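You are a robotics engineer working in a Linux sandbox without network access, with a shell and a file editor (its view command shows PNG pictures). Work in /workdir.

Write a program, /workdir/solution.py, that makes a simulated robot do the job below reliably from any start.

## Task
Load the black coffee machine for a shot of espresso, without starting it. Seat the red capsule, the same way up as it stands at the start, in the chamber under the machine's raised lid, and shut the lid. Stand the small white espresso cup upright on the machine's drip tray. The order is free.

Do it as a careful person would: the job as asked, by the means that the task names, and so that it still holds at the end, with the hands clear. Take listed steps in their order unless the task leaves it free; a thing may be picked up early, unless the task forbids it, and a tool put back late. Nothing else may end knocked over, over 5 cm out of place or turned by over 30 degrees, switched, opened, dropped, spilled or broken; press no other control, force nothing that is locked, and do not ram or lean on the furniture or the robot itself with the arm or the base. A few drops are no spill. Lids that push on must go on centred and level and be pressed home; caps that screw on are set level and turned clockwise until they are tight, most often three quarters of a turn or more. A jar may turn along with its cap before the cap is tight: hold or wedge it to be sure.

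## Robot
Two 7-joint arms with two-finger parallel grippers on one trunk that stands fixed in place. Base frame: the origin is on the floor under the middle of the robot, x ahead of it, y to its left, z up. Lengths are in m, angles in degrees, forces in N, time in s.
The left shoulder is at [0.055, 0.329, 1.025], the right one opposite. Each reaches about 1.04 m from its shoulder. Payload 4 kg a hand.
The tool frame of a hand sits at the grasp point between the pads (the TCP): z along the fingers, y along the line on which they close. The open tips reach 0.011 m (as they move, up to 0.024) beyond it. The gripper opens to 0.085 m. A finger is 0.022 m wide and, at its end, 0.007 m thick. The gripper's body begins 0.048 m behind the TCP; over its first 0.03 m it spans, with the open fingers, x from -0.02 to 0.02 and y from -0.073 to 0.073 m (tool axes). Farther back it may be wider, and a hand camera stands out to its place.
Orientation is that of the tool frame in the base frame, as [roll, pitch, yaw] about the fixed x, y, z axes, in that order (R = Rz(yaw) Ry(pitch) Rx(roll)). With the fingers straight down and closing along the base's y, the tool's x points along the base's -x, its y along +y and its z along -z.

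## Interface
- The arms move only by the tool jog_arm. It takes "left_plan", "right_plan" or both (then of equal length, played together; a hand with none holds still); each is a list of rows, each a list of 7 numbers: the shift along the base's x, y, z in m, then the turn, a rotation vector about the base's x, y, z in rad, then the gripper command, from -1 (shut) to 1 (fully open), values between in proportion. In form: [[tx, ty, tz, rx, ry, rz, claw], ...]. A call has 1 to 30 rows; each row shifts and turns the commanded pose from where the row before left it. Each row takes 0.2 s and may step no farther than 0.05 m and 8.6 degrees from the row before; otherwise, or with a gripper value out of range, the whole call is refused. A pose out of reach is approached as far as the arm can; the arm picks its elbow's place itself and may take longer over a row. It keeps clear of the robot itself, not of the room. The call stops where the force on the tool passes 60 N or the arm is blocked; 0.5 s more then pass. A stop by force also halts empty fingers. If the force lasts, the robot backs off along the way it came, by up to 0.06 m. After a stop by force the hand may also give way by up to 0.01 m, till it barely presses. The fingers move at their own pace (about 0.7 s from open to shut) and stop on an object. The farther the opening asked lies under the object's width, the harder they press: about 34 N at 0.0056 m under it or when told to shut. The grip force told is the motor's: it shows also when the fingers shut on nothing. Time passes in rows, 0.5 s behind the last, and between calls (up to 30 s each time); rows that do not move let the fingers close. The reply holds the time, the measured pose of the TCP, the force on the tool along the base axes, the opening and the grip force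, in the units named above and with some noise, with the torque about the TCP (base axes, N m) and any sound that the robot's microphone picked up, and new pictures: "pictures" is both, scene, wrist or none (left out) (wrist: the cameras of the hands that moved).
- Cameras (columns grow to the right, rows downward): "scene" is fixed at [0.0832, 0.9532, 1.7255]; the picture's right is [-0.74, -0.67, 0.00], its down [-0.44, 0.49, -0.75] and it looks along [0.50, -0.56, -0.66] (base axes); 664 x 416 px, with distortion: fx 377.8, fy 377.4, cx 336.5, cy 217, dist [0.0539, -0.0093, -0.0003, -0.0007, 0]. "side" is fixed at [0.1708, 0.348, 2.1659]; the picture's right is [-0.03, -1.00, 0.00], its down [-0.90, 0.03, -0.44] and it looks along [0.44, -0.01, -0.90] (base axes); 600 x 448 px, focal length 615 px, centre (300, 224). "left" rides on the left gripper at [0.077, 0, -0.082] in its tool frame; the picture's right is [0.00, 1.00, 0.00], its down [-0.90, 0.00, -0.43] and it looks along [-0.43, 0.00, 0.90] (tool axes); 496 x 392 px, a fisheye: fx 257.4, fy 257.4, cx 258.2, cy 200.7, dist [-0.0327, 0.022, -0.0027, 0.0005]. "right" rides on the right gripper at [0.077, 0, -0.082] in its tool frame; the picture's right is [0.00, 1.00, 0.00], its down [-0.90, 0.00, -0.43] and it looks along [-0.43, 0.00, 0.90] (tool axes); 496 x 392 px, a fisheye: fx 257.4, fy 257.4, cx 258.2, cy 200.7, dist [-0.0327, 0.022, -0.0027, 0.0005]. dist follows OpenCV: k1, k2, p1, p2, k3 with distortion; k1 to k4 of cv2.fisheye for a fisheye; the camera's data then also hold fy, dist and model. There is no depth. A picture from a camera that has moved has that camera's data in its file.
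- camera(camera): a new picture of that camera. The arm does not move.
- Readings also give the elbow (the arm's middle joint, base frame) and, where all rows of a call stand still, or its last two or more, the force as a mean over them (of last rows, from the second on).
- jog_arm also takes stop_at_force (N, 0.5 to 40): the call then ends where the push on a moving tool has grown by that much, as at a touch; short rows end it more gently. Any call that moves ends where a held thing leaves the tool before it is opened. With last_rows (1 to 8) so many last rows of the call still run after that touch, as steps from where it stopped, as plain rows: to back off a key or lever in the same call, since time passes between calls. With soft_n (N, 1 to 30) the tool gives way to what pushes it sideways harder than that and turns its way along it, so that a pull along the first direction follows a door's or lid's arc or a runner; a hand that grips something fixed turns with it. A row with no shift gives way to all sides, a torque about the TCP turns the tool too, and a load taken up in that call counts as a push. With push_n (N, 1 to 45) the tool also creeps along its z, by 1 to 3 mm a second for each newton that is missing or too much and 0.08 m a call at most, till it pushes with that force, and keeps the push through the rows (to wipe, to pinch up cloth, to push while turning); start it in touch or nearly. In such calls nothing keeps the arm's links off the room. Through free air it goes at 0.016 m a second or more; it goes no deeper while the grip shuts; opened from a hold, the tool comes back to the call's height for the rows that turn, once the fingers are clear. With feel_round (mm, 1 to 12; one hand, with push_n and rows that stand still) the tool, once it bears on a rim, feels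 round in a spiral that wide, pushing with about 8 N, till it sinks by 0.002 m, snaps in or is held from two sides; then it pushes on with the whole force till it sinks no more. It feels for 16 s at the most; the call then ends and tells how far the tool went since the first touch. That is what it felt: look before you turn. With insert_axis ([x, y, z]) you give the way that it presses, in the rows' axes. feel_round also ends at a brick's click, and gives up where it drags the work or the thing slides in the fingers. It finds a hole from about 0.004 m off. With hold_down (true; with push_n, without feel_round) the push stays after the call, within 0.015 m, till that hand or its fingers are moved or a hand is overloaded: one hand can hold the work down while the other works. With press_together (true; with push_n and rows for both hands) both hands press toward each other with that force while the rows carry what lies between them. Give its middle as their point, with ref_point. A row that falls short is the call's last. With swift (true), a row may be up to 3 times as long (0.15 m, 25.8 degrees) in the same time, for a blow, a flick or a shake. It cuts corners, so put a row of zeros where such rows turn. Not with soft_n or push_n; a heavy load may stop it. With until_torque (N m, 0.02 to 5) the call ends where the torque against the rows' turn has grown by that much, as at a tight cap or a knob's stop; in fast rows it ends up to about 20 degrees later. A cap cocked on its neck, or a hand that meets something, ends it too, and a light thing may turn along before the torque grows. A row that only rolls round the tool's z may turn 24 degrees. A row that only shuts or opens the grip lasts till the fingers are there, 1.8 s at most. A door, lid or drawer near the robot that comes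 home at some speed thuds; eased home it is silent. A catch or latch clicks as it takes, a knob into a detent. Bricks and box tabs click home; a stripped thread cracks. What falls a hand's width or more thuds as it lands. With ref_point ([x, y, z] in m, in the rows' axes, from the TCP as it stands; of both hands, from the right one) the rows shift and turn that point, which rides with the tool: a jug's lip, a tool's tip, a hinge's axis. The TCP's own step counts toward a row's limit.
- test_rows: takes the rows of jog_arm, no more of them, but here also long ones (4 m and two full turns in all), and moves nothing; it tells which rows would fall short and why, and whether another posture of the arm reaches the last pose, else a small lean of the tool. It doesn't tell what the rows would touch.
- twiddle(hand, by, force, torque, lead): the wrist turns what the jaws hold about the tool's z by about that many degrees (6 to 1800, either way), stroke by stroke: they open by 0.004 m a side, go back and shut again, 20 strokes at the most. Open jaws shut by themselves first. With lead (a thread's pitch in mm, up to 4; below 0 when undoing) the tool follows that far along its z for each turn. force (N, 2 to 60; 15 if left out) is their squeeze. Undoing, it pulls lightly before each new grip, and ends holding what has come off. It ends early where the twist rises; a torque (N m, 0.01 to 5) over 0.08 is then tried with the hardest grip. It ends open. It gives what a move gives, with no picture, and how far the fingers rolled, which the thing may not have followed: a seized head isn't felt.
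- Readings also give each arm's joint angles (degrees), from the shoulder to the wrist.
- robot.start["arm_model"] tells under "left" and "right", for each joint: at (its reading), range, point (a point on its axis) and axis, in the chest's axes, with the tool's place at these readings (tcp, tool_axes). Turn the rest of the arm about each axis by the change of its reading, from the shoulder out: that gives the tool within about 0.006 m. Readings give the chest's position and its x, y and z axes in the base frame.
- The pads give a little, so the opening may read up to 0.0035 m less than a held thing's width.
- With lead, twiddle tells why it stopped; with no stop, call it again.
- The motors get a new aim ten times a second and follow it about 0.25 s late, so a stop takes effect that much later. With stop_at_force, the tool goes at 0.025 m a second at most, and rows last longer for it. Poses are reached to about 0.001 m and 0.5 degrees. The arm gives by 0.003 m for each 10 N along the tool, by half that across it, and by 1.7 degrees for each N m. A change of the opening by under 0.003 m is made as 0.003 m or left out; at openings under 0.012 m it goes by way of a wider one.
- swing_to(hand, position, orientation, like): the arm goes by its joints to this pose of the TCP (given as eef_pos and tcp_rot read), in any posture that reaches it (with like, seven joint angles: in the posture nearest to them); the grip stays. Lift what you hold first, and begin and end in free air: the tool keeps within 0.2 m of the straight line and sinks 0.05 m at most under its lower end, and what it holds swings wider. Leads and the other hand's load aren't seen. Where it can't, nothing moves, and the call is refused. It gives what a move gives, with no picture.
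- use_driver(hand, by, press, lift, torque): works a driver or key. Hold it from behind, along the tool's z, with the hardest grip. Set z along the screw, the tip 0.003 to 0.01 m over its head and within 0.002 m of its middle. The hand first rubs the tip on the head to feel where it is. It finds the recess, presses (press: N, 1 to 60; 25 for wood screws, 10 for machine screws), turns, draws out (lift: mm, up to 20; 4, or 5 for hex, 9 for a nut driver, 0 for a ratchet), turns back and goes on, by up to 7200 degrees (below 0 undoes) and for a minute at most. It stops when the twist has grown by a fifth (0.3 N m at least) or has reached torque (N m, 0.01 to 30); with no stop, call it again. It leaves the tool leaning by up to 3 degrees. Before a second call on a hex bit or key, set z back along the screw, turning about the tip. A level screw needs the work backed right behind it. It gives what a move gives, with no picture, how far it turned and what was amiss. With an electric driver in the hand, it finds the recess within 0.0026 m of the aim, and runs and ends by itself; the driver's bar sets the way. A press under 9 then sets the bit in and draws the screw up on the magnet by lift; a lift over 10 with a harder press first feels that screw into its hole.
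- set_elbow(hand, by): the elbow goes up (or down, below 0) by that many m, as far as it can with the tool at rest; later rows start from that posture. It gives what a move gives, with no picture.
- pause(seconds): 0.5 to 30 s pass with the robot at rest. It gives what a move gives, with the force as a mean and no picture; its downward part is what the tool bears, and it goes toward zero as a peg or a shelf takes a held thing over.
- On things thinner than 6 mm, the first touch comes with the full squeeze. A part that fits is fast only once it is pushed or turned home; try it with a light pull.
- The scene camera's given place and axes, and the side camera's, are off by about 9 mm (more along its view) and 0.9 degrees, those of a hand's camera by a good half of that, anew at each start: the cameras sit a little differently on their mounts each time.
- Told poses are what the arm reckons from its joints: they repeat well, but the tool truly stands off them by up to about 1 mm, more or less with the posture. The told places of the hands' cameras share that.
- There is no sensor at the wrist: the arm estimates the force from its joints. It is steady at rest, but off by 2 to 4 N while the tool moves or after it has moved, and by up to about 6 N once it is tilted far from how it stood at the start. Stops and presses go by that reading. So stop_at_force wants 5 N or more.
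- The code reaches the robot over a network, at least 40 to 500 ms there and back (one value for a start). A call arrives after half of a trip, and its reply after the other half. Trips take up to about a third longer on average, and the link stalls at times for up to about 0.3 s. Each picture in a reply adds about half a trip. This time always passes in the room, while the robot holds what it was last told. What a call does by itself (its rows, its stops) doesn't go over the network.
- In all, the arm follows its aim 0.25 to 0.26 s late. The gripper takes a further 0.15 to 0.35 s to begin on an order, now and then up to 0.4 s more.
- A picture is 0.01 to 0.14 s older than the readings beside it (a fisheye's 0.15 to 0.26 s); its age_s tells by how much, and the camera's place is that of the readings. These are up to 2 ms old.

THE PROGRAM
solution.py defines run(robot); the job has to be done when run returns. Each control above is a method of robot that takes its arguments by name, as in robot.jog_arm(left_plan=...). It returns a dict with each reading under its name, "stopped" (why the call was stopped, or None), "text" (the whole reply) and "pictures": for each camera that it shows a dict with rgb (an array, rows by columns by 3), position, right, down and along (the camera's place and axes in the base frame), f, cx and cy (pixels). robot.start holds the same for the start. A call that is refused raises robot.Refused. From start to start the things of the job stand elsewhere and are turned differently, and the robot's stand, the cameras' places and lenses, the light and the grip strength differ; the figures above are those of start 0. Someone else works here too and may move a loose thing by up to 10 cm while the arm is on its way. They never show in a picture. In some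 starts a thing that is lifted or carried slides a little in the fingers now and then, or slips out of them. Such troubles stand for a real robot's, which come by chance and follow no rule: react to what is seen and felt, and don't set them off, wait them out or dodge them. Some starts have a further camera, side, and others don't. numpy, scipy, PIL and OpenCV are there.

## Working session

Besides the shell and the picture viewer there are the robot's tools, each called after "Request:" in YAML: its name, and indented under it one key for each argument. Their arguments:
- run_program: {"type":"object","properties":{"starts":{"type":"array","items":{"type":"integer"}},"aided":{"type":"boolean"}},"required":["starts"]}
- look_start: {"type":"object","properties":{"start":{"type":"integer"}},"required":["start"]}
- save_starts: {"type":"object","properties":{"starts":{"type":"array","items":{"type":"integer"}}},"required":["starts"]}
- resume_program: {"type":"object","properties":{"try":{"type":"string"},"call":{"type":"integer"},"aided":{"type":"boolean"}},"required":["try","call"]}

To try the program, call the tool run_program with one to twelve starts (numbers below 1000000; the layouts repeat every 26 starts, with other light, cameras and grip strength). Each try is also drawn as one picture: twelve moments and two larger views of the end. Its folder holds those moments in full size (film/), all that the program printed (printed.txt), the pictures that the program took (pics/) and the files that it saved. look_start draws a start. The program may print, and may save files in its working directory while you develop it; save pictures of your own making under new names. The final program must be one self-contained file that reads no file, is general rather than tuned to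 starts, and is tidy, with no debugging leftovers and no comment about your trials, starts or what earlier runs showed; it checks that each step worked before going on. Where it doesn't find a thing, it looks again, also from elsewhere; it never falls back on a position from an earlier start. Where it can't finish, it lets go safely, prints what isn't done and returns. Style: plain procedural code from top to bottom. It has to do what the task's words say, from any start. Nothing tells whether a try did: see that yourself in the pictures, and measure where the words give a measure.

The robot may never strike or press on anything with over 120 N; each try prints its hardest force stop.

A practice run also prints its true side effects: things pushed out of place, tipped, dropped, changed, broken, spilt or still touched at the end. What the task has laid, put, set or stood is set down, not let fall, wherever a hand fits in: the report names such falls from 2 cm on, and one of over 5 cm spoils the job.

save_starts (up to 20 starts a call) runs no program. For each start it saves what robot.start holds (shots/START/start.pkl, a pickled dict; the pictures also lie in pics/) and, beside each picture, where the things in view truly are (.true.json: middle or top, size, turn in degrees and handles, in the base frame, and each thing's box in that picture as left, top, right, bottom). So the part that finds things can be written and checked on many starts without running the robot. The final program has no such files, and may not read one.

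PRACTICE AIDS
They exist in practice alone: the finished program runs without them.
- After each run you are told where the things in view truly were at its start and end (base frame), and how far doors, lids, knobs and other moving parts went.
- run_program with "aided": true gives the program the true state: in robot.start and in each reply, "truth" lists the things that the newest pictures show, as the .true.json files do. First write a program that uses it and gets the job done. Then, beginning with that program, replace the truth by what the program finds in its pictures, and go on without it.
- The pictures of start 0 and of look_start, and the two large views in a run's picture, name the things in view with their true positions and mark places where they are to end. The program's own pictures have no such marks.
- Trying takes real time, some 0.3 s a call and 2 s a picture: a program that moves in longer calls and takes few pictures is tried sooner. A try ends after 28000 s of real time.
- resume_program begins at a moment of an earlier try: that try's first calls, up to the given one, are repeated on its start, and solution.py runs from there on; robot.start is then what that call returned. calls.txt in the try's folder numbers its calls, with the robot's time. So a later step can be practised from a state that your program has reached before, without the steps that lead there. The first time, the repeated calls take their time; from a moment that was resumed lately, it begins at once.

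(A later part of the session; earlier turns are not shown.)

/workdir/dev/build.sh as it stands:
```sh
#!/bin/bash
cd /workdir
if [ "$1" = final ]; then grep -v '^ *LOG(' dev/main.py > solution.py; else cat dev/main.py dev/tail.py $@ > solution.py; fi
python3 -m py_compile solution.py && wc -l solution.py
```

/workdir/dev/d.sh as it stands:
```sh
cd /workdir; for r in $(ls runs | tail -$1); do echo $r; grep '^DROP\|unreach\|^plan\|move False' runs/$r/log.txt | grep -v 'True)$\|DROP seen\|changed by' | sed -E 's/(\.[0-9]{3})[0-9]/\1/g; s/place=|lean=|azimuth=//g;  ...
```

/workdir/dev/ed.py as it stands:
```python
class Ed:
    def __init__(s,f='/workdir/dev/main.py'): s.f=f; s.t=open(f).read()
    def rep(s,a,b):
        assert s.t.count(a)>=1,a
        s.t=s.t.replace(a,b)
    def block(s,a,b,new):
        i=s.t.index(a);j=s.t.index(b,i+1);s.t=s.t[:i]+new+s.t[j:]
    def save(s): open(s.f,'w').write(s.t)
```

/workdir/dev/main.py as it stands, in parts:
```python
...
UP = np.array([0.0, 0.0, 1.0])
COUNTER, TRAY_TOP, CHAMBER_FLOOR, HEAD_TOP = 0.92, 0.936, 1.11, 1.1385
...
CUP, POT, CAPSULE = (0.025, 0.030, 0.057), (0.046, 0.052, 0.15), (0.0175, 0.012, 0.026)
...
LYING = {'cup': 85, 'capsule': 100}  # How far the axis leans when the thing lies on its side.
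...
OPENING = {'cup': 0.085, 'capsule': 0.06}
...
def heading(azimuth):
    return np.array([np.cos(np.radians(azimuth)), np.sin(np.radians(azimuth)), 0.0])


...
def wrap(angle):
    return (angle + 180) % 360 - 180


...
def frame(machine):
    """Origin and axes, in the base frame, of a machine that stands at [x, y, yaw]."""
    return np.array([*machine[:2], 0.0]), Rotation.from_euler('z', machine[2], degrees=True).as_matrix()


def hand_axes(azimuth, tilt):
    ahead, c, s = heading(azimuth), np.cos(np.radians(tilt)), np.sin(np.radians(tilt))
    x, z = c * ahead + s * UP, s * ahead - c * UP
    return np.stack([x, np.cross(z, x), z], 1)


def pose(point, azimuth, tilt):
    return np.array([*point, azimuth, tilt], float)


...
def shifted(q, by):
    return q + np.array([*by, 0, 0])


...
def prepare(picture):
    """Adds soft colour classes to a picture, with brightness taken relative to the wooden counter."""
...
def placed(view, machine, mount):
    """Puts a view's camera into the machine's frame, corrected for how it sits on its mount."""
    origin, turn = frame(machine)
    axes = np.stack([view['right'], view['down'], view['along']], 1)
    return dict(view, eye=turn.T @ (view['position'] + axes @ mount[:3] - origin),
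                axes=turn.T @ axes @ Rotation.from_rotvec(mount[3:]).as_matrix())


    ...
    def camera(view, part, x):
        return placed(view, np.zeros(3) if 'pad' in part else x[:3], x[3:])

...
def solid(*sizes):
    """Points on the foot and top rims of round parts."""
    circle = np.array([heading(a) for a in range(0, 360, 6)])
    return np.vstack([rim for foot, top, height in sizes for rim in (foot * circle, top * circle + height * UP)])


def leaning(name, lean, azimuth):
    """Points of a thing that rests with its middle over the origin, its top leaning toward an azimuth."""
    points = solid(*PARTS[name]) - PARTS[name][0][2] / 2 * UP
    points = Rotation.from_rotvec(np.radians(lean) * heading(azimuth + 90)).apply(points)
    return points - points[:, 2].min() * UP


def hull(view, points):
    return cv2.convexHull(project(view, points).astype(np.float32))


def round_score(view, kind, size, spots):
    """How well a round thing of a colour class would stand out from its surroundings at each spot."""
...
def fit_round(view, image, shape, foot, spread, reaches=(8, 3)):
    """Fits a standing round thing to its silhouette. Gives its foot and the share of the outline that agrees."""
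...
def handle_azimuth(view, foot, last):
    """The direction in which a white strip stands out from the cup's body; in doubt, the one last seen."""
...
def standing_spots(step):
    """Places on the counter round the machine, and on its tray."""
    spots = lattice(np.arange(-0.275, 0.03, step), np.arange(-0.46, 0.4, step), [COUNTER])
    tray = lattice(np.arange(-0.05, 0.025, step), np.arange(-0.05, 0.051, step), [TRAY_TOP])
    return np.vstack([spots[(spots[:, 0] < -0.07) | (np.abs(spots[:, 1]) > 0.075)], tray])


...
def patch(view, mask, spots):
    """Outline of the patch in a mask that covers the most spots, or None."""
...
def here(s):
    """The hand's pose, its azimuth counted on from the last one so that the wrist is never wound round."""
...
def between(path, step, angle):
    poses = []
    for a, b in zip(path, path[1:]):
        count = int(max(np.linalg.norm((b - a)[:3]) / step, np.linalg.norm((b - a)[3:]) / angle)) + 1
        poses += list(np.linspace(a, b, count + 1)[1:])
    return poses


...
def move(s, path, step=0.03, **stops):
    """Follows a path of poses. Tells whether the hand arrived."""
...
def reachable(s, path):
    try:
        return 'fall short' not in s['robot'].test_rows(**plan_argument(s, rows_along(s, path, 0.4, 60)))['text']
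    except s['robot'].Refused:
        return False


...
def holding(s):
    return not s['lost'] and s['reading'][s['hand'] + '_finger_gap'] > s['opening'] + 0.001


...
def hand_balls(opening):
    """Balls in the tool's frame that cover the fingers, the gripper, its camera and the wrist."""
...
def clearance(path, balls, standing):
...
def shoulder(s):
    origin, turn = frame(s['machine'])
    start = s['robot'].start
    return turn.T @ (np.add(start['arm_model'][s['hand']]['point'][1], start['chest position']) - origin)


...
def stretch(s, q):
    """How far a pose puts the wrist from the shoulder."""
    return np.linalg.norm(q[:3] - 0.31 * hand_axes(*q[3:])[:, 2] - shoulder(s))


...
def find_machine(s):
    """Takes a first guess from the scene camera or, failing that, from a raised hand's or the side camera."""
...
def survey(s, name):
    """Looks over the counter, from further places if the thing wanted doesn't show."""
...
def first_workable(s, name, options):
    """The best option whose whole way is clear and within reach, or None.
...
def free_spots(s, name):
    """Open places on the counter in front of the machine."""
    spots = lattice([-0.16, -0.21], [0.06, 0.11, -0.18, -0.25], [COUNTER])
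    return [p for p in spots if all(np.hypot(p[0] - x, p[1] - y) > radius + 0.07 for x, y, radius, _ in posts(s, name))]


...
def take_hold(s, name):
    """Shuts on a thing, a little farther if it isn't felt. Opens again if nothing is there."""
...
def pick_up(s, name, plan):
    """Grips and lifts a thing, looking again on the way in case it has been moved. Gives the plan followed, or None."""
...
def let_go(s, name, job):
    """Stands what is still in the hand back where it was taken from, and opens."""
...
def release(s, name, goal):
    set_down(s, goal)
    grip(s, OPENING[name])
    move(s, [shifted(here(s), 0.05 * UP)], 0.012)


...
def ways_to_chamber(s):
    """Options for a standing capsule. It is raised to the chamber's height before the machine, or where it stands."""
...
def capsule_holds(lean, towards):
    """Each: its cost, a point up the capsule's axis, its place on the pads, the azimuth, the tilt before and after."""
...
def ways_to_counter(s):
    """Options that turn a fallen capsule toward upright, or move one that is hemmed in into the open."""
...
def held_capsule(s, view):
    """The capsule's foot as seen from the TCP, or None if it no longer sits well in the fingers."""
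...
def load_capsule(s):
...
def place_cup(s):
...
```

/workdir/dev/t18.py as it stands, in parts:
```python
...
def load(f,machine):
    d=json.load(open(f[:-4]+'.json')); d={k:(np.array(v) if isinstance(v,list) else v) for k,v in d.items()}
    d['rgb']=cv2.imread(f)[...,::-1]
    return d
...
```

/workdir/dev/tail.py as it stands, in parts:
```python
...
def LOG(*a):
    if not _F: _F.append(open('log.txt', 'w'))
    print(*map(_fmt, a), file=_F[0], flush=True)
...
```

View /workdir/dev/z.png

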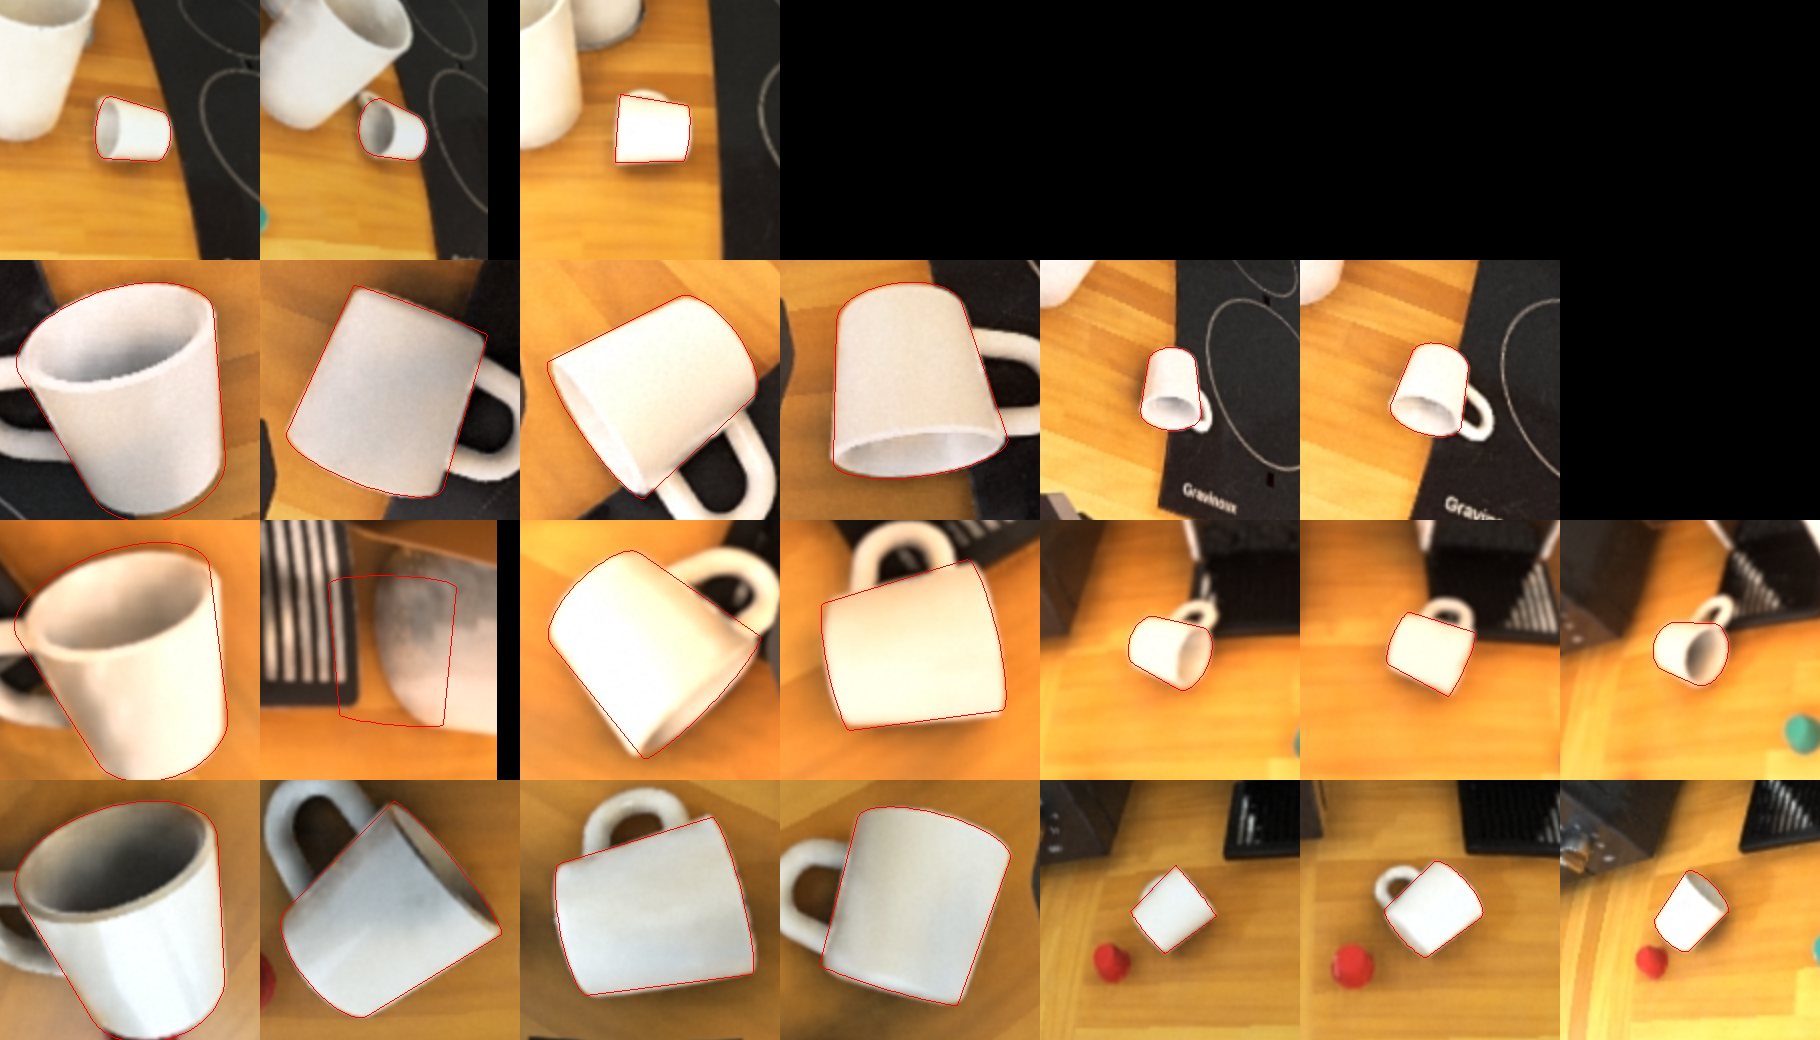

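```bash
cd /workdir/dev && cat > /tmp/e2.py <<'EOF'
from ed import Ed
e=Ed()
e.block("def find_cup(view, last=None):","def patch(",'''def lying_cup(view, place):
    """The cup on its side near a place, with the direction of its mouth. Also gives the share that agrees."""
    azimuth, lean, spread = 0, LYING['cup'], [0.01, 0.01, 1e-5]
    for turns in (np.arange(-180, 180, 10), np.array([0, -3, 3, -6, 6])):
        fits = [(*fit_round(view, view['blue'], leaning('cup', lean, a), place, spread, (16, 6, 3)), a)
                for a in azimuth + turns]
        place, agree, azimuth = max(fits, key=lambda fit: fit[1])
    return dict(place=place, lean=lean, azimuth=wrap(azimuth)), agree


def find_cup(view, last=None):
    """The cup on the counter or the tray, or None. If it stands, its azimuth is that of the handle."""
    spots = standing_spots(0.003)
    score, guesses = round_score(view, 'white', CUP, spots), [last['place']] if last else []
    for _ in range(4):
        guesses.append(spots[score.argmax()])
        score = score * (np.linalg.norm(spots - guesses[-1], axis=1) > 0.02)
    fits = [fit_round(view, view['blue'], solid(CUP), guess, [0.01, 0.01, 1e-5]) for guess in guesses]
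    foot, agree = max(fits, key=lambda fit: fit[1])
    LOG('cup', foot, agree)
    if agree < 0.8:
        lying, agree_lying = max((lying_cup(view, guess) for guess in guesses[:2]), key=lambda fit: fit[1])
        LOG('lying', lying, agree_lying)
        if agree_lying > max(agree + 0.15, 0.4 if last and last['lean'] else 0.65):
            return lying
    if agree < 0.55:
        return None
    unmoved = last and np.linalg.norm(foot - last['place']) < 0.006
    return dict(place=foot, lean=0, azimuth=handle_azimuth(view, foot, last['azimuth'] if unmoved else None))


''')
e.block("def posts(s, without=None):","def clearance(",'''def bulk(name, thing):
    """Balls that cover a loose thing: x, y, z, radius."""
    if name == 'capsule':
        balls = [(0.014 * UP, 0.018)]
    elif thing['lean']:
        balls = [(0.03 * UP, 0.055)]
    else:
        balls = [(0.03 * UP, 0.031), (0.028 * UP + 0.045 * heading(thing['azimuth']), 0.023)]
    return [(thing['place'] + middle, radius) for middle, radius in balls]


def posts(s, without=None):
    """Everything known to stand on the counter: x, y, radius, top."""
    known = list(s['neighbours'])
    if s['cup'] and without != 'cup':
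        foot, lean = s['cup']['place'], s['cup']['lean']
        handle = foot + 0.05 * heading(s['cup']['azimuth'])
        known.append((*foot[:2], 0.066 if lean else CUP[1], foot[2] + CUP[2]))
        known += [] if lean else [(*handle[:2], 0.017, foot[2] + 0.05)]
    if s['capsule'] and without != 'capsule':
        foot = s['capsule']['place']
        known.append((*foot[:2], 0.021, foot[2] + (0.036 if s['capsule']['lean'] else CAPSULE[2])))
    return known


''')
e.rep('''    """Balls that cover a loose thing: x, y, z, radius."""''','''    """Balls that cover a loose thing: middle and radius."""''')
e.block("    thing, others, empty, rated = s[name], posts(s, name), hand_balls(OPENING[name]), []","    for cost, grasp, ending, last in options:",
"    others, empty, rated = posts(s, name), hand_balls(OPENING[name]), []\n")
e.rep("load = [[*((thing['place'] + part - grasp[:3]) @ hand_axes(*grasp[3:])), radius] for part, radius in parts]",
      "load = [[*((middle - grasp[:3]) @ hand_axes(*grasp[3:])), radius] for middle, radius in bulk(name, s[name])]")
e.block("def changed(before, after):","def take_hold(",'''def ways_to_counter(s, name, holds):
    """Options that turn a fallen thing toward upright, or move one that is hemmed in into the open.

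    A hold is its cost, a point up the thing's axis, its place on the pads, the azimuth, the tilt before and after.
    """
    place, lean, towards = (s[name][key] for key in ('place', 'lean', 'azimuth'))
    foot = place + leaning(name, lean, towards)[:60].mean(0)
    axis = np.cos(np.radians(lean)) * UP + np.sin(np.radians(lean)) * heading(towards)
    options = []
    for spot in free_spots(s, name):
        helps = np.linalg.norm(spot - shoulder(s)) < 0.66 and np.linalg.norm(spot - place) > 0.04
        for cost, along, on_pads, azimuth, tilt, final_tilt in holds:
            point, turned = foot + along * axis, tilt != final_tilt
            target = spot + (max(along, 0.018) if turned else point[2] - place[2]) * UP
            goal = pose(target - hand_axes(s['front'], final_tilt) @ on_pads, s['front'], final_tilt)
            ending = [shifted(goal, 0.05 * UP), shifted(goal, 0.01 * UP), goal]
            for wound in azimuth + np.array([-360, 0, 360]):
                if (turned or helps) and abs(wound) < (250 if tilt <= 5 else 100):
                    options.append((cost, pose(point - hand_axes(wound, tilt) @ on_pads, wound, tilt), ending, False))
    return options


def changed(name, before, after):
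    return (np.linalg.norm(after['place'] - before['place']) > 0.006 or after['lean'] != before['lean']
            or abs(wrap(after['azimuth'] - before['azimuth'])) > (21 if name == 'capsule' else 9))


''')
e.rep("if changed(before, seen):","if changed(name, before, seen):")
e.block("def capsule_holds(lean, towards):","def held_capsule(",'''def capsule_holds(capsule):
    """Holds for a capsule that is hemmed in, lies on its side or stands on its head."""
    edge, tip, face, holds = [-0.011, 0, 0.013], [0, 0, 0.023], [0, 0, 0.015], []
    towards, lying = capsule['azimuth'], capsule['lean'] == LYING['capsule']
    if lying:
        holds += [(0, 0.008, edge, towards, -10, 63), (15, 0.008, edge, towards, 5, 66),
                  (30, 0.008, edge, towards, 15, 70),
                  (0, 0.009, tip, towards + 180, 60, -10), (15, 0.009, tip, towards + 180, 66, 6)]
    for azimuth in range(-90, 91, 15):
        if capsule['lean'] == 0:
            holds += [(300, 0.009, tip, azimuth, tilt, tilt) for tilt in (0, 20)]
        elif lying:
            askew = abs((towards - azimuth + 45) % 90 - 45)
            holds += [(300 + 4 * askew, 0.011, face, azimuth, tilt, tilt) for tilt in (25, 55)]
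        else:
            holds += [(0, 0, face, azimuth, *tilts) for tilts in ((60, 8), (8, 63))]
    return holds


def plan_capsule(s):
    direct = s['capsule']['lean'] == 0 and first_workable(s, 'capsule', ways_to_chamber(s))
    return direct or first_workable(s, 'capsule', ways_to_counter(s, 'capsule', capsule_holds(s['capsule'])))


''')
e.rep("    return z > TRAY_TOP - 0.003 and -0.032 < x < 0.01 and abs(y) < 0.015","    return cup['lean'] == 0 and z > TRAY_TOP - 0.003 and -0.032 < x < 0.01 and abs(y) < 0.015")
e.rep('''def plan_cup(s):
    """The fingers go round the body, the handle before or behind them. A steep grip moves the cup into the open."""
''','''def cup_holds(cup):
    """Holds on the rim of a lying cup, from above or from its mouth, that keep the fingertips off the handle."""
    tip, corner, towards = [0, 0, 0.014], [-0.004, 0, 0.011], cup['azimuth']
    return [(0, 0.055, tip, towards, -10, 75), (20, 0.055, tip, towards, 5, 75),
            (0, 0.057, corner, towards + 180, 68, -17), (20, 0.057, corner, towards + 180, 68, -2)]


def ways_to_tray(s):
    """The fingers go round the body, the handle before or behind them. A steep grip moves the cup into the open."""
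''')
e.rep("""    return first_workable(s, 'cup', options)
""","""    return options


def plan_cup(s):
    options = ways_to_counter(s, 'cup', cup_holds(s['cup'])) if s['cup']['lean'] else ways_to_tray(s)
    return first_workable(s, 'cup', options)
""")
e.rep("""def place_cup(s):
    for _ in range(5):""","""def place_cup(s):
    for _ in range(8):""")
e.save()
EOF
PYTHONPATH=. python3 /tmp/e2.py && cat > t20.py <<'EOF'
import pickle, numpy as np, glob, types, time, sys
from multiprocessing import Pool
m=types.ModuleType('m'); L=[]; m.LOG=lambda *a:L.append(a); exec(open('main.py').read(), m.__dict__)
def one(f):
    out=[]
    try: P=pickle.load(open(f,'rb'))
    except Exception: return out
    for i,p in enumerate(P):
        if p['tag'] not in ('survey','look_for','stand_cup','lying','pick_up'): continue
        v=m.placed(m.prepare(p['pic']),p['machine'],p['mount']); L.clear(); t=time.time()
        r=m.find_cup(v); t=time.time()-t
        out.append((f[8:20],i,p['tag'],L[0][2],L[1][2] if len(L)>1 else None,r,t))
    return out
if __name__=='__main__':
    fs=sorted(glob.glob('../runs/0[23]*/pics.pkl'))
    with Pool(4) as pool: R=sum(pool.map(one,fs),[])
    pickle.dump(R,open('t20.pkl','wb'))
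    print(len(fs),len(R),sum(r[4] is not None for r in R),max(r[6] for r in R))
    for r in R:
        if r[5] and r[5]['lean'] or r[2]=='lying': print(r[:3],round(r[3],2),r[4] and round(r[4],2),r[5] and (r[5]['place'].round(3),r[5]['lean'],int(r[5]['azimuth'])))
EOF
nproc; time OMP_NUM_THREADS=1 OPENBLAS_NUM_THREADS=1 python3 t20.py
```

```text
2
54 860 384 6.420510292053223
('036_start500', 6, 'lying') 0.42 0.98 (array([-0.067, -0.249,  0.92 ]), 85, 90)
('036_start500', 7, 'lying') 0.42 0.94 (array([-0.066, -0.249,  0.92 ]), 85, 90)
('036_start500', 8, 'lying') 0.42 0.88 (array([-0.067, -0.25 ,  0.92 ]), 85, 93)
('036_start502', 6, 'lying') 0.27 0.62 None
('036_start502', 7, 'lying') 0.33 0.92 (array([-0.112, -0.293,  0.92 ]), 85, 177)
('036_start502', 8, 'lying') 0.35 0.92 (array([-0.114, -0.292,  0.92 ]), 85, 177)
('036_start502', 9, 'lying') 0.23 0.92 (array([-0.113, -0.293,  0.92 ]), 85, 177)
('036_start502', 10, 'lying') 0.52 0.94 (array([-0.112, -0.294,  0.92 ]), 85, 177)
('036_start502', 11, 'lying') 0.6 0.96 (array([-0.113, -0.293,  0.92 ]), 85, -180)
('036_start504', 6, 'lying') 0.1 0.71 (array([-0.088,  0.072,  0.92 ]), 85, -113)
('036_start504', 7, 'lying') 0.25 0.4 None
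('036_start504', 8, 'lying') 0.31 0.88 (array([-0.085,  0.073,  0.92 ]), 85, -113)
('036_start504', 9, 'lying') 0.21 0.9 (array([-0.085,  0.072,  0.92 ]), 85, -113)
('036_start504', 10, 'lying') 0.44 0.96 (array([-0.086,  0.072,  0.92 ]), 85, -114)
('036_start504', 11, 'lying') 0.44 0.98 (array([-0.086,  0.073,  0.92 ]), 85, -120)
('036_start504', 12, 'lying') 0.73 0.96 (array([-0.087,  0.071,  0.92 ]), 85, -110)
('036_start506', 6, 'lying') 0.17 0.81 (array([-0.13,  0.1 ,  0.92]), 85, -47)
('036_start506', 7, 'lying') 0.27 0.9 (array([-0.128,  0.101,  0.92 ]), 85, -47)
('036_start506', 8, 'lying') 0.29 0.94 (array([-0.129,  0.103,  0.92 ]), 85, -47)
('036_start506', 9, 'lying') 0.38 0.94 (array([-0.129,  0.101,  0.92 ]), 85, -47)
('036_start506', 10, 'lying') 0.54 0.9 (array([-0.127,  0.102,  0.92 ]), 85, -50)
('036_start506', 11, 'lying') 0.46 0.98 (array([-0.128,  0.101,  0.92 ]), 85, -47)
('036_start506', 12, 'lying') 0.52 1.0 (array([-0.129,  0.1  ,  0.92 ]), 85, -53)
real	8m33.617s
user	16m30.551s
sys	0m12.223s
```

```bash
cd /workdir/dev && cat > x7.py <<'EOF'


def cup_truth(s):
    o, M = frame(s['machine'])
    for t in s['robot'].camera(camera=s['hand'])['truth']:
        if t['name'] == 'espresso cup':
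            return np.round(M.T @ (np.array(t['centre']) - o), 3), t['tilt']


def lay(s, job, rng):
    for _ in range(400):
        q = np.r_[rng.uniform(-.2, -.13), rng.uniform(.0, .09) if rng.random() < .7 else rng.uniform(-.22, -.18), COUNTER + .033, s['front'] + rng.uniform(-170, 170), -19]
        path = [shifted(here(s), .06 * UP), shifted(q, .08 * UP), shifted(q, .045 * UP)]
        if stretch(s, path[1]) < .715 and clearance(between(path, .02, 10), job['balls'], posts(s, 'cup')) > .003 and reachable(s, path): break
    else: LOG('DROP nowhere'); return None
    move(s, path, .02); release(s, 'cup', q)
    LOG('DROP laid', round(wrap(q[3])), cup_truth(s))
    return q


def run(robot):
    """Lays the cup on its side at random places, then lets the program recover."""
    rng = np.random.default_rng(int(robot.start['left_eef_pos'][0] * 1e4 + robot.start['pictures']['scene']['rgb'].sum()))
    s = dict(robot=robot, reading=robot.start, hand=None, opening=0.085, click=False, lost=False, neighbours=[], cup=None, capsule=None, failed=[],
             azimuth={hand: 180 * np.sign(arm['at'][6] * arm['axis'][6][2]) for hand, arm in robot.start['arm_model'].items()})
    try:
        find_machine(s)
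        load_capsule(s)
        fails = 0
        for k in range(12):
            if not survey(s, 'cup'): LOG('DROP gone', cup_truth(s)); return
            LOG('DROP seen', s['cup'], cup_truth(s))
            if not plan_cup(s): LOG('DROP no plan', s['cup']); return
            job = pick_up(s, 'cup', plan_cup)
            if job is None:
                fails += 1; LOG('DROP pick failed')
                if fails > 3: return
            elif job['last']:
                if lay(s, job, rng) is None: let_go(s, 'cup', job); return
            else:
                ok = move(s, job['carry'], .018)
                if ok and holding(s): release(s, 'cup', job['goal'])
                else: let_go(s, 'cup', job)
                LOG('DROP stood', ok, cup_truth(s))
    finally: pickle.dump(_pics, open('pics.pkl', 'wb'))
EOF
cd .. && bash dev/build.sh dev/x7.py
```

```text
1185 solution.py
```

Request:
run_program:
  starts: [500,502,506]
  aided: true

```text
start 500: the program ran to its end; ended at 116 s after 58 calls; force stops 0; side effects: espresso cup tipped; picture: runs/037_start500/film.png
truly, at the start (base frame, m): coffee capsule middle [0.703, 0.474, 0.933], turned -95.0 degrees; capsule chamber top [0.821, 0.38, 1.11], turned 0.0 degrees; capsule lid middle [0.857, 0.38, 1.195], turned to 62.0 degrees (shut 0.0, open 80.0); espresso cup middle [0.612, 0.144, 0.949], turned -159.0 degrees; coffee machine drip tray top [0.812, 0.38, 0.936], turned 0.0 degrees; hob four zone key middle [0.624, -0.355, 0.926], slid to -0.0 (shut 0.0, open 0.002); hob three zone key middle [0.624, -0.315, 0.926], slid to -0.0 (shut 0.0, open 0.002); hob two zone key middle [0.624, -0.275, 0.926], slid to -0.0 (shut 0.0, open 0.002); coffee capsule middle [0.645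, 0.32, 0.933], turned 0.0 degrees; hob one zone key middle [0.624, -0.235, 0.926], slid to -0.0 (shut 0.0, open 0.002); hob plus key middle [0.624, -0.175, 0.926], slid to -0.0 (shut 0.0, open 0.002); oven temperature dial middle [0.564, -0.375, 0.82], turned to 0.0 degrees (shut 0.0, open 260.0); hob minus key middle [0.624, -0.135, 0.926], slid to -0.0 (shut 0.0, open 0.002); hob power key middle [0.624, -0.095, 0.926], slid to -0.0 (shut 0.0, open 0.002)
truly, at the end (base frame, m): coffee capsule middle [0.821, 0.38, 1.123], turned -103.0 degrees; capsule chamber top [0.821, 0.38, 1.11], turned 0.0 degrees; capsule lid middle [0.857, 0.38, 1.195], turned to 62.0 degrees (shut 0.0, open 80.0); espresso cup middle [0.294, -0.127, 0.02], turned 177.0 degrees; coffee machine drip tray top [0.812, 0.38, 0.936], turned 0.0 degrees; hob four zone key middle [0.624, -0.355, 0.926], slid to -0.0 (shut 0.0, open 0.002); hob three zone key middle [0.624, -0.315, 0.926], slid to -0.0 (shut 0.0, open 0.002); used capsule pot middle [0.8, 0.245, 0.995], turned 0.0 degrees; hob two zone key middle [0.624, -0.275, 0.926], slid to -0.0 (shut 0.0, open 0.002); hob one zone key middle [0.624, -0.235, 0.926], slid to -0.0 (shut 0.0, open 0.002); coffee capsule middle [0.645, 0.32, 0.933], turned 0.0 degrees; hob power key middle [0.624, -0.095, 0.926], slid to -0.0 (shut 0.0, open 0.002); hob plus key middle [0.624, -0.175, 0.926], slid to -0.0 (shut 0.0, open 0.002); oven temperature dial middle [0.564, -0.375, 0.82], turned to 0.0 degrees (shut 0.0, open 260.0); kitchen roll middle [0.93, 0.2, 1.04], turned 0.0 degrees; hob minus key middle [0.624, -0.135, 0.926], slid to -0.0 (shut 0.0, open 0.002)
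truly, parts that move: capsule lid turns from 0 (shut) to 80 (open) degrees: 62 at the start, 62 to 62 on the way, 62 at the end; hob four zone key slides from 0 (shut) to 2 (open) mm: -0 at the start, -0 to -0 on the way, -0 at the end; hob three zone key slides from 0 (shut) to 2 (open) mm: -0 at the start, -0 to -0 on the way, -0 at the end; hob two zone key slides from 0 (shut) to 2 (open) mm: -0 at the start, -0 to -0 on the way, -0 at the end; hob one zone key slides from 0 (shut) to 2 (open) mm: -0 at the start, -0 to -0 on the way, -0 at the end; hob plus key slides from 0 (shut) to 2 (open) mm: -0 at the start, -0 to -0 on the way, -0 at the end; oven temperature dial turns from 0 (shut) to 260 (open) degrees: 0 at the start, 0 to 0 on the way, 0 at the end; hob minus key slides from 0 (shut) to 2 (open) mm: -0 at the start, -0 to -0 on the way, -0 at the end

start 502: the program ran to its end; ended at 117 s after 75 calls; force stops 0; side effects: espresso cup tipped; picture: runs/037_start502/film.png
truly, at the start (base frame, m): coffee capsule middle [0.77, -0.172, 0.933], turned -51.0 degrees; capsule chamber top [0.849, -0.312, 1.11], turned -45.0 degrees; capsule lid middle [0.874, -0.337, 1.195], turned to 62.0 degrees (shut 0.0, open 80.0); espresso cup middle [0.544, -0.36, 0.949], turned 112.0 degrees; coffee machine drip tray top [0.843, -0.305, 0.936], turned -45.0 degrees; hob power key middle [0.374, -0.508, 0.926], slid to -0.0 (shut 0.0, open 0.002); hob minus key middle [0.346, -0.537, 0.926], slid to -0.0 (shut 0.0, open 0.002); hob plus key middle [0.317, -0.565, 0.926], slid to -0.0 (shut 0.0, open 0.002); oven mode dial middle [0.374, -0.423, 0.82], turned to 0.0 degrees (shut 0.0, open 270.0); hob one zone key middle [0.275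, -0.607, 0.926], slid to -0.0 (shut 0.0, open 0.002); coffee capsule middle [0.682, -0.23, 0.933], turned -45.0 degrees; hob two zone key middle [0.247, -0.636, 0.926], slid to -0.0 (shut 0.0, open 0.002); used capsule pot middle [0.739, -0.392, 0.995], turned -45.0 degrees; hob three zone key middle [0.218, -0.664, 0.926], slid to -0.0 (shut 0.0, open 0.002); hob four zone key middle [0.19, -0.692, 0.926], slid to -0.0 (shut 0.0, open 0.002)
truly, at the end (base frame, m): coffee capsule middle [0.848, -0.31, 1.123], turned -62.0 degrees; capsule chamber top [0.849, -0.312, 1.11], turned -45.0 degrees; capsule lid middle [0.874, -0.337, 1.195], turned to 62.0 degrees (shut 0.0, open 80.0); espresso cup middle [0.656, -0.283, 0.94], turned 18.0 degrees; coffee machine drip tray top [0.843, -0.305, 0.936], turned -45.0 degrees; coffee capsule middle [0.682, -0.23, 0.933], turned -45.0 degrees; used capsule pot middle [0.739, -0.392, 0.995], turned -45.0 degrees; kitchen roll middle [0.799, -0.516, 1.04], turned -45.0 degrees; kitchen roll holder middle [0.799, -0.516, 1.057], turned -45.0 degrees; capsule coffee machine middle [0.928, -0.391, 1.03], turned -135.0 degrees; coffee key middle [0.919, -0.382, 1.136], slid to -0.0 (shut 0.0, open 0.002); oven mode dial middle [0.374, -0.423, 0.82], turned to 0.0 degrees (shut 0.0, open 270.0); spatula middle [0.849, -0.616, 1.082], turned -180.0 degrees; microwave timer dial middle [0.981, -0.095, 1.017], turned to -0.0 degrees (shut 0.0, open 300.0); microwave power dial middle [0.981, -0.095, 1.114], turned to 180.0 degrees (shut 0.0, open 180.0); slotted spoon middle [0.81, -0.658, 1.067], turned -90.0 degrees
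truly, parts that move: capsule lid turns from 0 (shut) to 80 (open) degrees: 62 at the start, 62 to 62 on the way, 62 at the end; hob power key slides from 0 (shut) to 2 (open) mm: -0 at the start, -0 to -0 on the way, -0 at the end; hob minus key slides from 0 (shut) to 2 (open) mm: -0 at the start, -0 to -0 on the way, -0 at the end; hob plus key slides from 0 (shut) to 2 (open) mm: -0 at the start, -0 to -0 on the way, -0 at the end; oven mode dial turns from 0 (shut) to 270 (open) degrees: 0 at the start, 0 to 0 on the way, 0 at the end; hob one zone key slides from 0 (shut) to 2 (open) mm: -0 at the start, -0 to -0 on the way, -0 at the end; hob two zone key slides from 0 (shut) to 2 (open) mm: -0 at the start, -0 to -0 on the way, -0 at the end; hob three zone key slides from 0 (shut) to 2 (open) mm: -0 at the start, -0 to -0 on the way, -0 at the end

start 506: the program ran to its end; ended at 497 s after 241 calls; force stops 0; side effects: espresso cup tipped; picture: runs/037_start506/film.png
truly, at the start (base frame, m): coffee capsule middle [0.654, 0.446, 0.933], turned 111.0 degrees; capsule chamber top [0.821, 0.28, 1.11], turned 0.0 degrees; capsule lid middle [0.857, 0.28, 1.195], turned to 62.0 degrees (shut 0.0, open 80.0); espresso cup middle [0.683, 0.123, 0.949], turned 118.0 degrees; coffee machine drip tray top [0.812, 0.28, 0.936], turned 0.0 degrees; hob one zone key middle [0.624, -0.335, 0.926], slid to -0.0 (shut 0.0, open 0.002); hob two zone key middle [0.624, -0.375, 0.926], slid to -0.0 (shut 0.0, open 0.002); hob plus key middle [0.624, -0.275, 0.926], slid to -0.0 (shut 0.0, open 0.002); hob three zone key middle [0.624, -0.415, 0.926], slid to -0.0 (shut 0.0, open 0.002); hob minus key middle [0.624, -0.235, 0.926], slid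 to -0.0 (shut 0.0, open 0.002); hob four zone key middle [0.624, -0.455, 0.926], slid to -0.0 (shut 0.0, open 0.002); hob power key middle [0.624, -0.195, 0.926], slid to -0.0 (shut 0.0, open 0.002); coffee capsule middle [0.645, 0.22, 0.933], turned 0.0 degrees; oven temperature dial middle [0.564, -0.475, 0.82], turned to 0.0 degrees (shut 0.0, open 260.0); oven mode dial middle [0.564, -0.135, 0.82], turned to 0.0 degrees (shut 0.0, open 270.0); microwave power dial middle [0.76, 0.526, 1.114], turned to 180.0 degrees (shut 0.0, open 180.0)
truly, at the end (base frame, m): coffee capsule middle [0.822, 0.28, 1.123], turned 99.0 degrees; capsule chamber top [0.821, 0.28, 1.11], turned 0.0 degrees; capsule lid middle [0.857, 0.28, 1.195], turned to 61.9 degrees (shut 0.0, open 80.0); espresso cup middle [0.65, 0.072, 0.94], turned -31.0 degrees; coffee machine drip tray top [0.812, 0.28, 0.936], turned 0.0 degrees; coffee capsule middle [0.645, 0.22, 0.933], turned 0.0 degrees; used capsule pot middle [0.8, 0.145, 0.995], turned 0.0 degrees; hob power key middle [0.624, -0.195, 0.926], slid to -0.0 (shut 0.0, open 0.002); oven mode dial middle [0.564, -0.135, 0.82], turned to 0.0 degrees (shut 0.0, open 270.0); kitchen roll middle [0.93, 0.1, 1.04], turned 0.0 degrees; hob minus key middle [0.624, -0.235, 0.926], slid to -0.0 (shut 0.0, open 0.002); kitchen roll holder middle [0.93, 0.1, 1.057], turned 0.0 degrees; hob one zone key middle [0.624, -0.335, 0.926], slid to -0.0 (shut 0.0, open 0.002); hob two zone key middle [0.624, -0.375, 0.926], slid to -0.0 (shut 0.0, open 0.002); hob plus key middle [0.624, -0.275, 0.926], slid to -0.0 (shut 0.0, open 0.002); hob three zone key middle [0.624, -0.415, 0.926], slid to -0.0 (shut 0.0, open 0.002)
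truly, parts that move: capsule lid turns from 0 (shut) to 80 (open) degrees: 62 at the start, 61.9 to 62 on the way, 61.9 at the end; hob one zone key slides from 0 (shut) to 2 (open) mm: -0 at the start, -0 to -0 on the way, -0 at the end; hob two zone key slides from 0 (shut) to 2 (open) mm: -0 at the start, -0 to -0 on the way, -0 at the end; hob plus key slides from 0 (shut) to 2 (open) mm: -0 at the start, -0 to -0 on the way, -0 at the end; hob three zone key slides from 0 (shut) to 2 (open) mm: -0 at the start, -0 to -0 on the way, -0 at the end; hob minus key slides from 0 (shut) to 2 (open) mm: -0 at the start, -0 to -0 on the way, -0 at the end; hob four zone key slides from 0 (shut) to 2 (open) mm: -0 at the start, -0 to -0 on the way, -0 at the end; hob power key slides from 0 (shut) to 2 (open) mm: -0 at the start, -0 to -0 on the way, -0 at the end
```

```bash
cd /workdir && bash dev/d.sh 3
```

```text
037_start500
  1   move False [-0.197,-0.212,0.945,-75.477,-19.0] err [0.7,0.5,6.2,-0.1,0.0]  [-141,-59,-122,44,151,-97,-105] (-0.2 2.5 6.3) 0.058 78.8 
  1 DROP laid -75 ([-0.423,-0.182,0.561] 81)
  1 DROP gone ([-0.525,-0.509,0.02] 85)
037_start502
  1   unreachable [-0.142,0.065,0.998,-116.050,-19.0]
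  1 DROP laid -40 ([-0.159,-0.115,0.94] 85)
  1 plan cup {[-0.164,-0.131,0.92] 85 -27} None
  1 DROP pick failed
  1 plan cup {[-0.164,-0.131,0.92] 85 -24} None
  1 DROP pick failed
  1 plan cup {[-0.164,-0.131,0.92] 85 -27} None
  1 DROP pick failed
  1 plan cup {[-0.164,-0.131,0.92] 85 -27} None
  1 DROP pick failed
037_start506
  1 DROP laid 90 ([-0.251,-0.233,0.938] 85)
  1 plan cup {[-0.232,-0.234,0.92] 85 80} ([-0.227,-0.206,0.963,80.0,-10.0] [-0.173,0.060,0.978,-1.657,75.0] False)
  1 DROP stood True ([-0.153,0.07,0.949] 0)
  1 DROP laid 91 ([-0.19,-0.005,0.94] 85)
  1 plan cup {[-0.171,-0.000,0.92] 85 100} ([-0.176,0.027,0.963,100.0,-10.0] [-0.173,0.060,0.978,-1.657,75.0] False)
  1 DROP stood True ([-0.155,0.074,0.949] 0)
  1 DROP laid 89 ([-0.204,0.028,0.94] 85)
  1 plan cup {[-0.185,0.031,0.92] 85 100} ([-0.190,0.059,0.963,100.0,-10.0] [-0.173,0.060,0.978,-1.657,75.0] False)
  1 DROP pick failed
  1 plan cup {[-0.185,0.031,0.92] 85 100} ([-0.189,0.056,0.963,100.0,5.0] [-0.173,0.060,0.978,-1.657,75.0] False)
  1 DROP stood True ([-0.166,0.076,0.949] 0)
  1 DROP laid 102 ([-0.16,0.065,0.94] 85)
  1 plan cup {[-0.142,0.072,0.92] 85 110} ([-0.151,0.095,0.963,110.0,5.0] [-0.173,0.060,0.978,-1.657,75.0] False)
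  1 DROP stood True ([-0.167,0.074,0.949] 0)
  1 DROP laid 98 ([-0.178,0.038,0.94] 85)
  1 plan cup {[-0.160,0.044,0.92] 85 107} ([-0.167,0.068,0.963,107.0,5.0] [-0.173,0.060,0.978,-1.657,75.0] False)
  1 DROP stood True ([-0.168,0.074,0.949] 0)
  1 DROP laid -129 ([-0.174,-0.209,0.94] 85)
```

```bash
cd /workdir && grep -n -A14 'DROP laid' runs/037_start502/log.txt | cut -c1-220 | head -40; echo; grep -n -B22 'DROP pick failed' runs/037_start506/log.txt | cut -c1-220
```

```text
65:DROP laid -40 ([-0.159,-0.115,0.94] 85)
66-  grip 0.085 0.0852 0.0 
67-  move True [-0.36,-0.06,1.21,20.7,45.0] err [1.4,0.1,0.2,-0.1,-0.1]  [72,17,37,74,29,70,-68] (-2.0 0.3 -2.1) 0.0852 81.0 
68-  look 12 survey (capsule [-0.0035,0.0017,1.11] -17 0) (chamber [-0.0014,0.001,1.11] 0 None) (cup [-0.1674,-0.1322,0.911] 63 85)
69-white [-0.02,-0.135,0.92] 0.5333
70-teal [-0.179,-0.061,0.92] 0.9999
71-cup [-0.1654,-0.132,0.92] 0.8125
72-DROP seen {place=[-0.1654,-0.132,0.92] lean=0 azimuth=75.0} ([-0.159,-0.115,0.94] 85)
73-  grip 0.085 0.0852 0.0 
74-plan cup {place=[-0.1654,-0.132,0.92] lean=0 azimuth=75.0} ([-0.168,-0.1335,0.975,30.0,66.0] [-0.013,-0.0002,0.991,3.0,66.0] True)
75-  move True [-0.184,-0.143,1.025,30.0,66.0] err [-0.4,-0.7,-0.0,-0.1,0.0]  [49,22,34,129,135,33,-166] (-1.5 2.4 -0.8) 0.0852 85.4 
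76-  look 13 look_for (capsule [-0.0035,0.0017,1.11] -17 0) (chamber [-0.0014,0.001,1.11] 0 None) (cup [-0.1674,-0.1322,0.911] 63 85)
77-cup [-0.1663,-0.1287,0.92] 0.4583
78-lying {place=[-0.1647,-0.131,0.92] lean=85 azimuth=-27} 0.8333
79-plan cup {place=[-0.1647,-0.131,0.92] lean=85 azimuth=-27} None

160-  grip 0.05 0.0588 44.0 
161-  move True [-0.161,0.057,1.018,19.5,66.0] err [0.1,0.8,0.2,-0.1,-0.1]  [-141,-28,-141,121,-30,-27,1] (0.4 -0.7 -1.9) 0.0588 237.4 
162-  move True [-0.192,0.046,0.998,88.794,-19.0] err [0.5,0.1,-0.2,-0.1,0.4]  [-165,-53,-110,58,-63,106,-52] (1.7 0.3 0.8) 0.0588 243.8 
163-  move False [-0.192,0.046,0.945,88.794,-19.0] err [0.7,-0.2,22.9,-0.2,-0.1] 18 (left hand): the force on the tool changed by as muc [-165,-55,-110,61,-64,103,-50] (2.1 -0.3 1.6) 0.0588 247.9 
164-  move False [-0.192,0.046,0.945,88.794,-19.0] err [1.2,0.3,18.5,-0.2,-0.1] 7 (left hand): the force on the tool changed by as much [-165,-55,-110,62,-65,103,-49] (1.6 0.2 0.8) 0.058 250.1 
165-  grip 0.085 0.0851 0.0 
166-  move True [-0.191,0.046,1.014,88.627,-19.1] err [-0.7,-0.4,0.7,0.3,0.2]  [-166,-52,-109,56,-64,108,-53] (2.7 -0.2 1.9) 0.0851 253.8 
167-DROP laid 89 ([-0.204,0.028,0.94] 85)
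168-  grip 0.085 0.0851 0.1 
169-  move True [-0.36,-0.06,1.21,-1.658,45.0] err [0.8,0.2,-0.5,-0.0,-0.1]  [-53,-27,-44,103,-29,52,15] (1.5 -0.1 0.4) 0.0851 258.8 
170-  look 25 survey (capsule [-0.0014,-0.0021,1.11] 99 0) (chamber [-0.0024,-0.002,1.11] 0 None) (cup [-0.1849,0.0297,0.911] -174 85)
171-white [-0.02,-0.135,0.92] 0.5333
172-teal [-0.179,-0.061,0.92] 1.0
173-cup [-0.199,0.0266,0.92] 0.5
174-lying {place=[-0.1853,0.0313,0.92] lean=85 azimuth=100} 0.9583
175-DROP seen {place=[-0.1853,0.0313,0.92] lean=85 azimuth=100} ([-0.204,0.028,0.94] 85)
176-  grip 0.085 0.0851 0.0 
177-plan cup {place=[-0.1853,0.0313,0.92] lean=85 azimuth=100} ([-0.1903,0.0597,0.9635,100.0,-10.0] [-0.1735,0.0604,0.9786,-1.6575,75.0] False)
178-  move True [-0.191,0.063,1.013,100.0,-10.0] err [0.2,0.7,0.8,-0.0,-0.1]  [-161,-52,-103,58,-60,103,-63] (1.2 -1.2 2.4) 0.0851 267.1 
179-  look 26 look_for (capsule [-0.0014,-0.0021,1.11] 99 0) (chamber [-0.0024,-0.002,1.11] 0 None) (cup [-0.1849,0.0297,0.911] -174 85)
180-cup [-0.0514,-0.1276,0.92] 0.5
181-lying {place=[-0.1895,0.0333,0.92] lean=85 azimuth=97} 0.5625
182:DROP pick failed
```

```bash
cd /workdir/dev && cat > t21.py <<'EOF'
import pickle, numpy as np, glob, types, cv2, time
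m=types.ModuleType('m'); L=[]; m.LOG=lambda *a:L.append(a); exec(open('main.py').read(), m.__dict__)
ims=[]; last=None
P=pickle.load(open('../runs/037_start506/pics.pkl','rb'))
for i,p in enumerate(P):
    if i<10 or p['tag'] not in('look_for','survey'): continue
    if p['tag']=='look_for' and p['here'][4]>20: continue
    v=m.placed(m.prepare(p['pic']),p['machine'],p['mount']); L.clear()
    r=m.find_cup(v,last)
    if p['tag']=='survey': last=r; continue
    c,ag=L[-1][1:]; print(i,p['here'].round(3).tolist(),last['place'].round(3),last['azimuth'],c['place'].round(3),c['azimuth'],round(ag,2))
    im=p['pic']['rgb'].copy(); h=m.hull(v,m.leaning('cup',85,c['azimuth'])+c['place']); cv2.polylines(im,[(h+.5).astype(np.int32)],True,(255,0,0),1); ims.append(im)
ims=ims[:8]; ims+=[0*ims[0]]*(8-len(ims))
cv2.imwrite('z.png',np.vstack([np.hstack(ims[:4]),np.hstack(ims[4:])])[...,::-1])
EOF
python3 t21.py
```

```text
14 [-0.225, -0.204, 1.012, 79.809, -9.9] [-0.232 -0.235  0.92 ] 80 [-0.236 -0.233  0.92 ] 83 0.79
15 [-0.231, -0.204, 0.964, 79.709, -9.9] [-0.232 -0.235  0.92 ] 80 [-0.235 -0.234  0.92 ] 83 0.71
20 [-0.176, 0.031, 1.014, 100.275, -10.0] [-0.171 -0.001  0.92 ] 100 [-0.174  0.     0.92 ] 103 0.75
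21 [-0.179, 0.029, 0.963, 99.827, -10.1] [-0.171 -0.001  0.92 ] 100 [-0.174 -0.     0.92 ] 100 0.62
26 [-0.191, 0.064, 1.014, 99.992, -10.1] [-0.185  0.031  0.92 ] 100 [-0.19   0.033  0.92 ] 97 0.56
28 [-0.19, 0.056, 1.014, 100.101, 4.9] [-0.185  0.032  0.92 ] 100 [-0.189  0.033  0.92 ] 97 0.65
29 [-0.194, 0.057, 0.964, 100.001, 4.9] [-0.185  0.032  0.92 ] 100 [-0.189  0.033  0.92 ] 93 0.42
34 [-0.15, 0.095, 1.013, 109.892, 5.1] [-0.143  0.072  0.92 ] 110 [-0.147  0.075  0.92 ] 116 0.54
35 [-0.156, 0.098, 0.964, 109.892, 5.1] [-0.143  0.072  0.92 ] 110 [-0.147  0.075  0.92 ] 116 0.5
40 [-0.166, 0.068, 1.013, 107.075, 4.8] [-0.16   0.044  0.92 ] 107 [-0.165  0.046  0.92 ] 104 0.52
41 [-0.173, 0.07, 0.964, 106.91, 5.1] [-0.16   0.044  0.92 ] 107 [-0.163  0.046  0.92 ] 110 0.46
```

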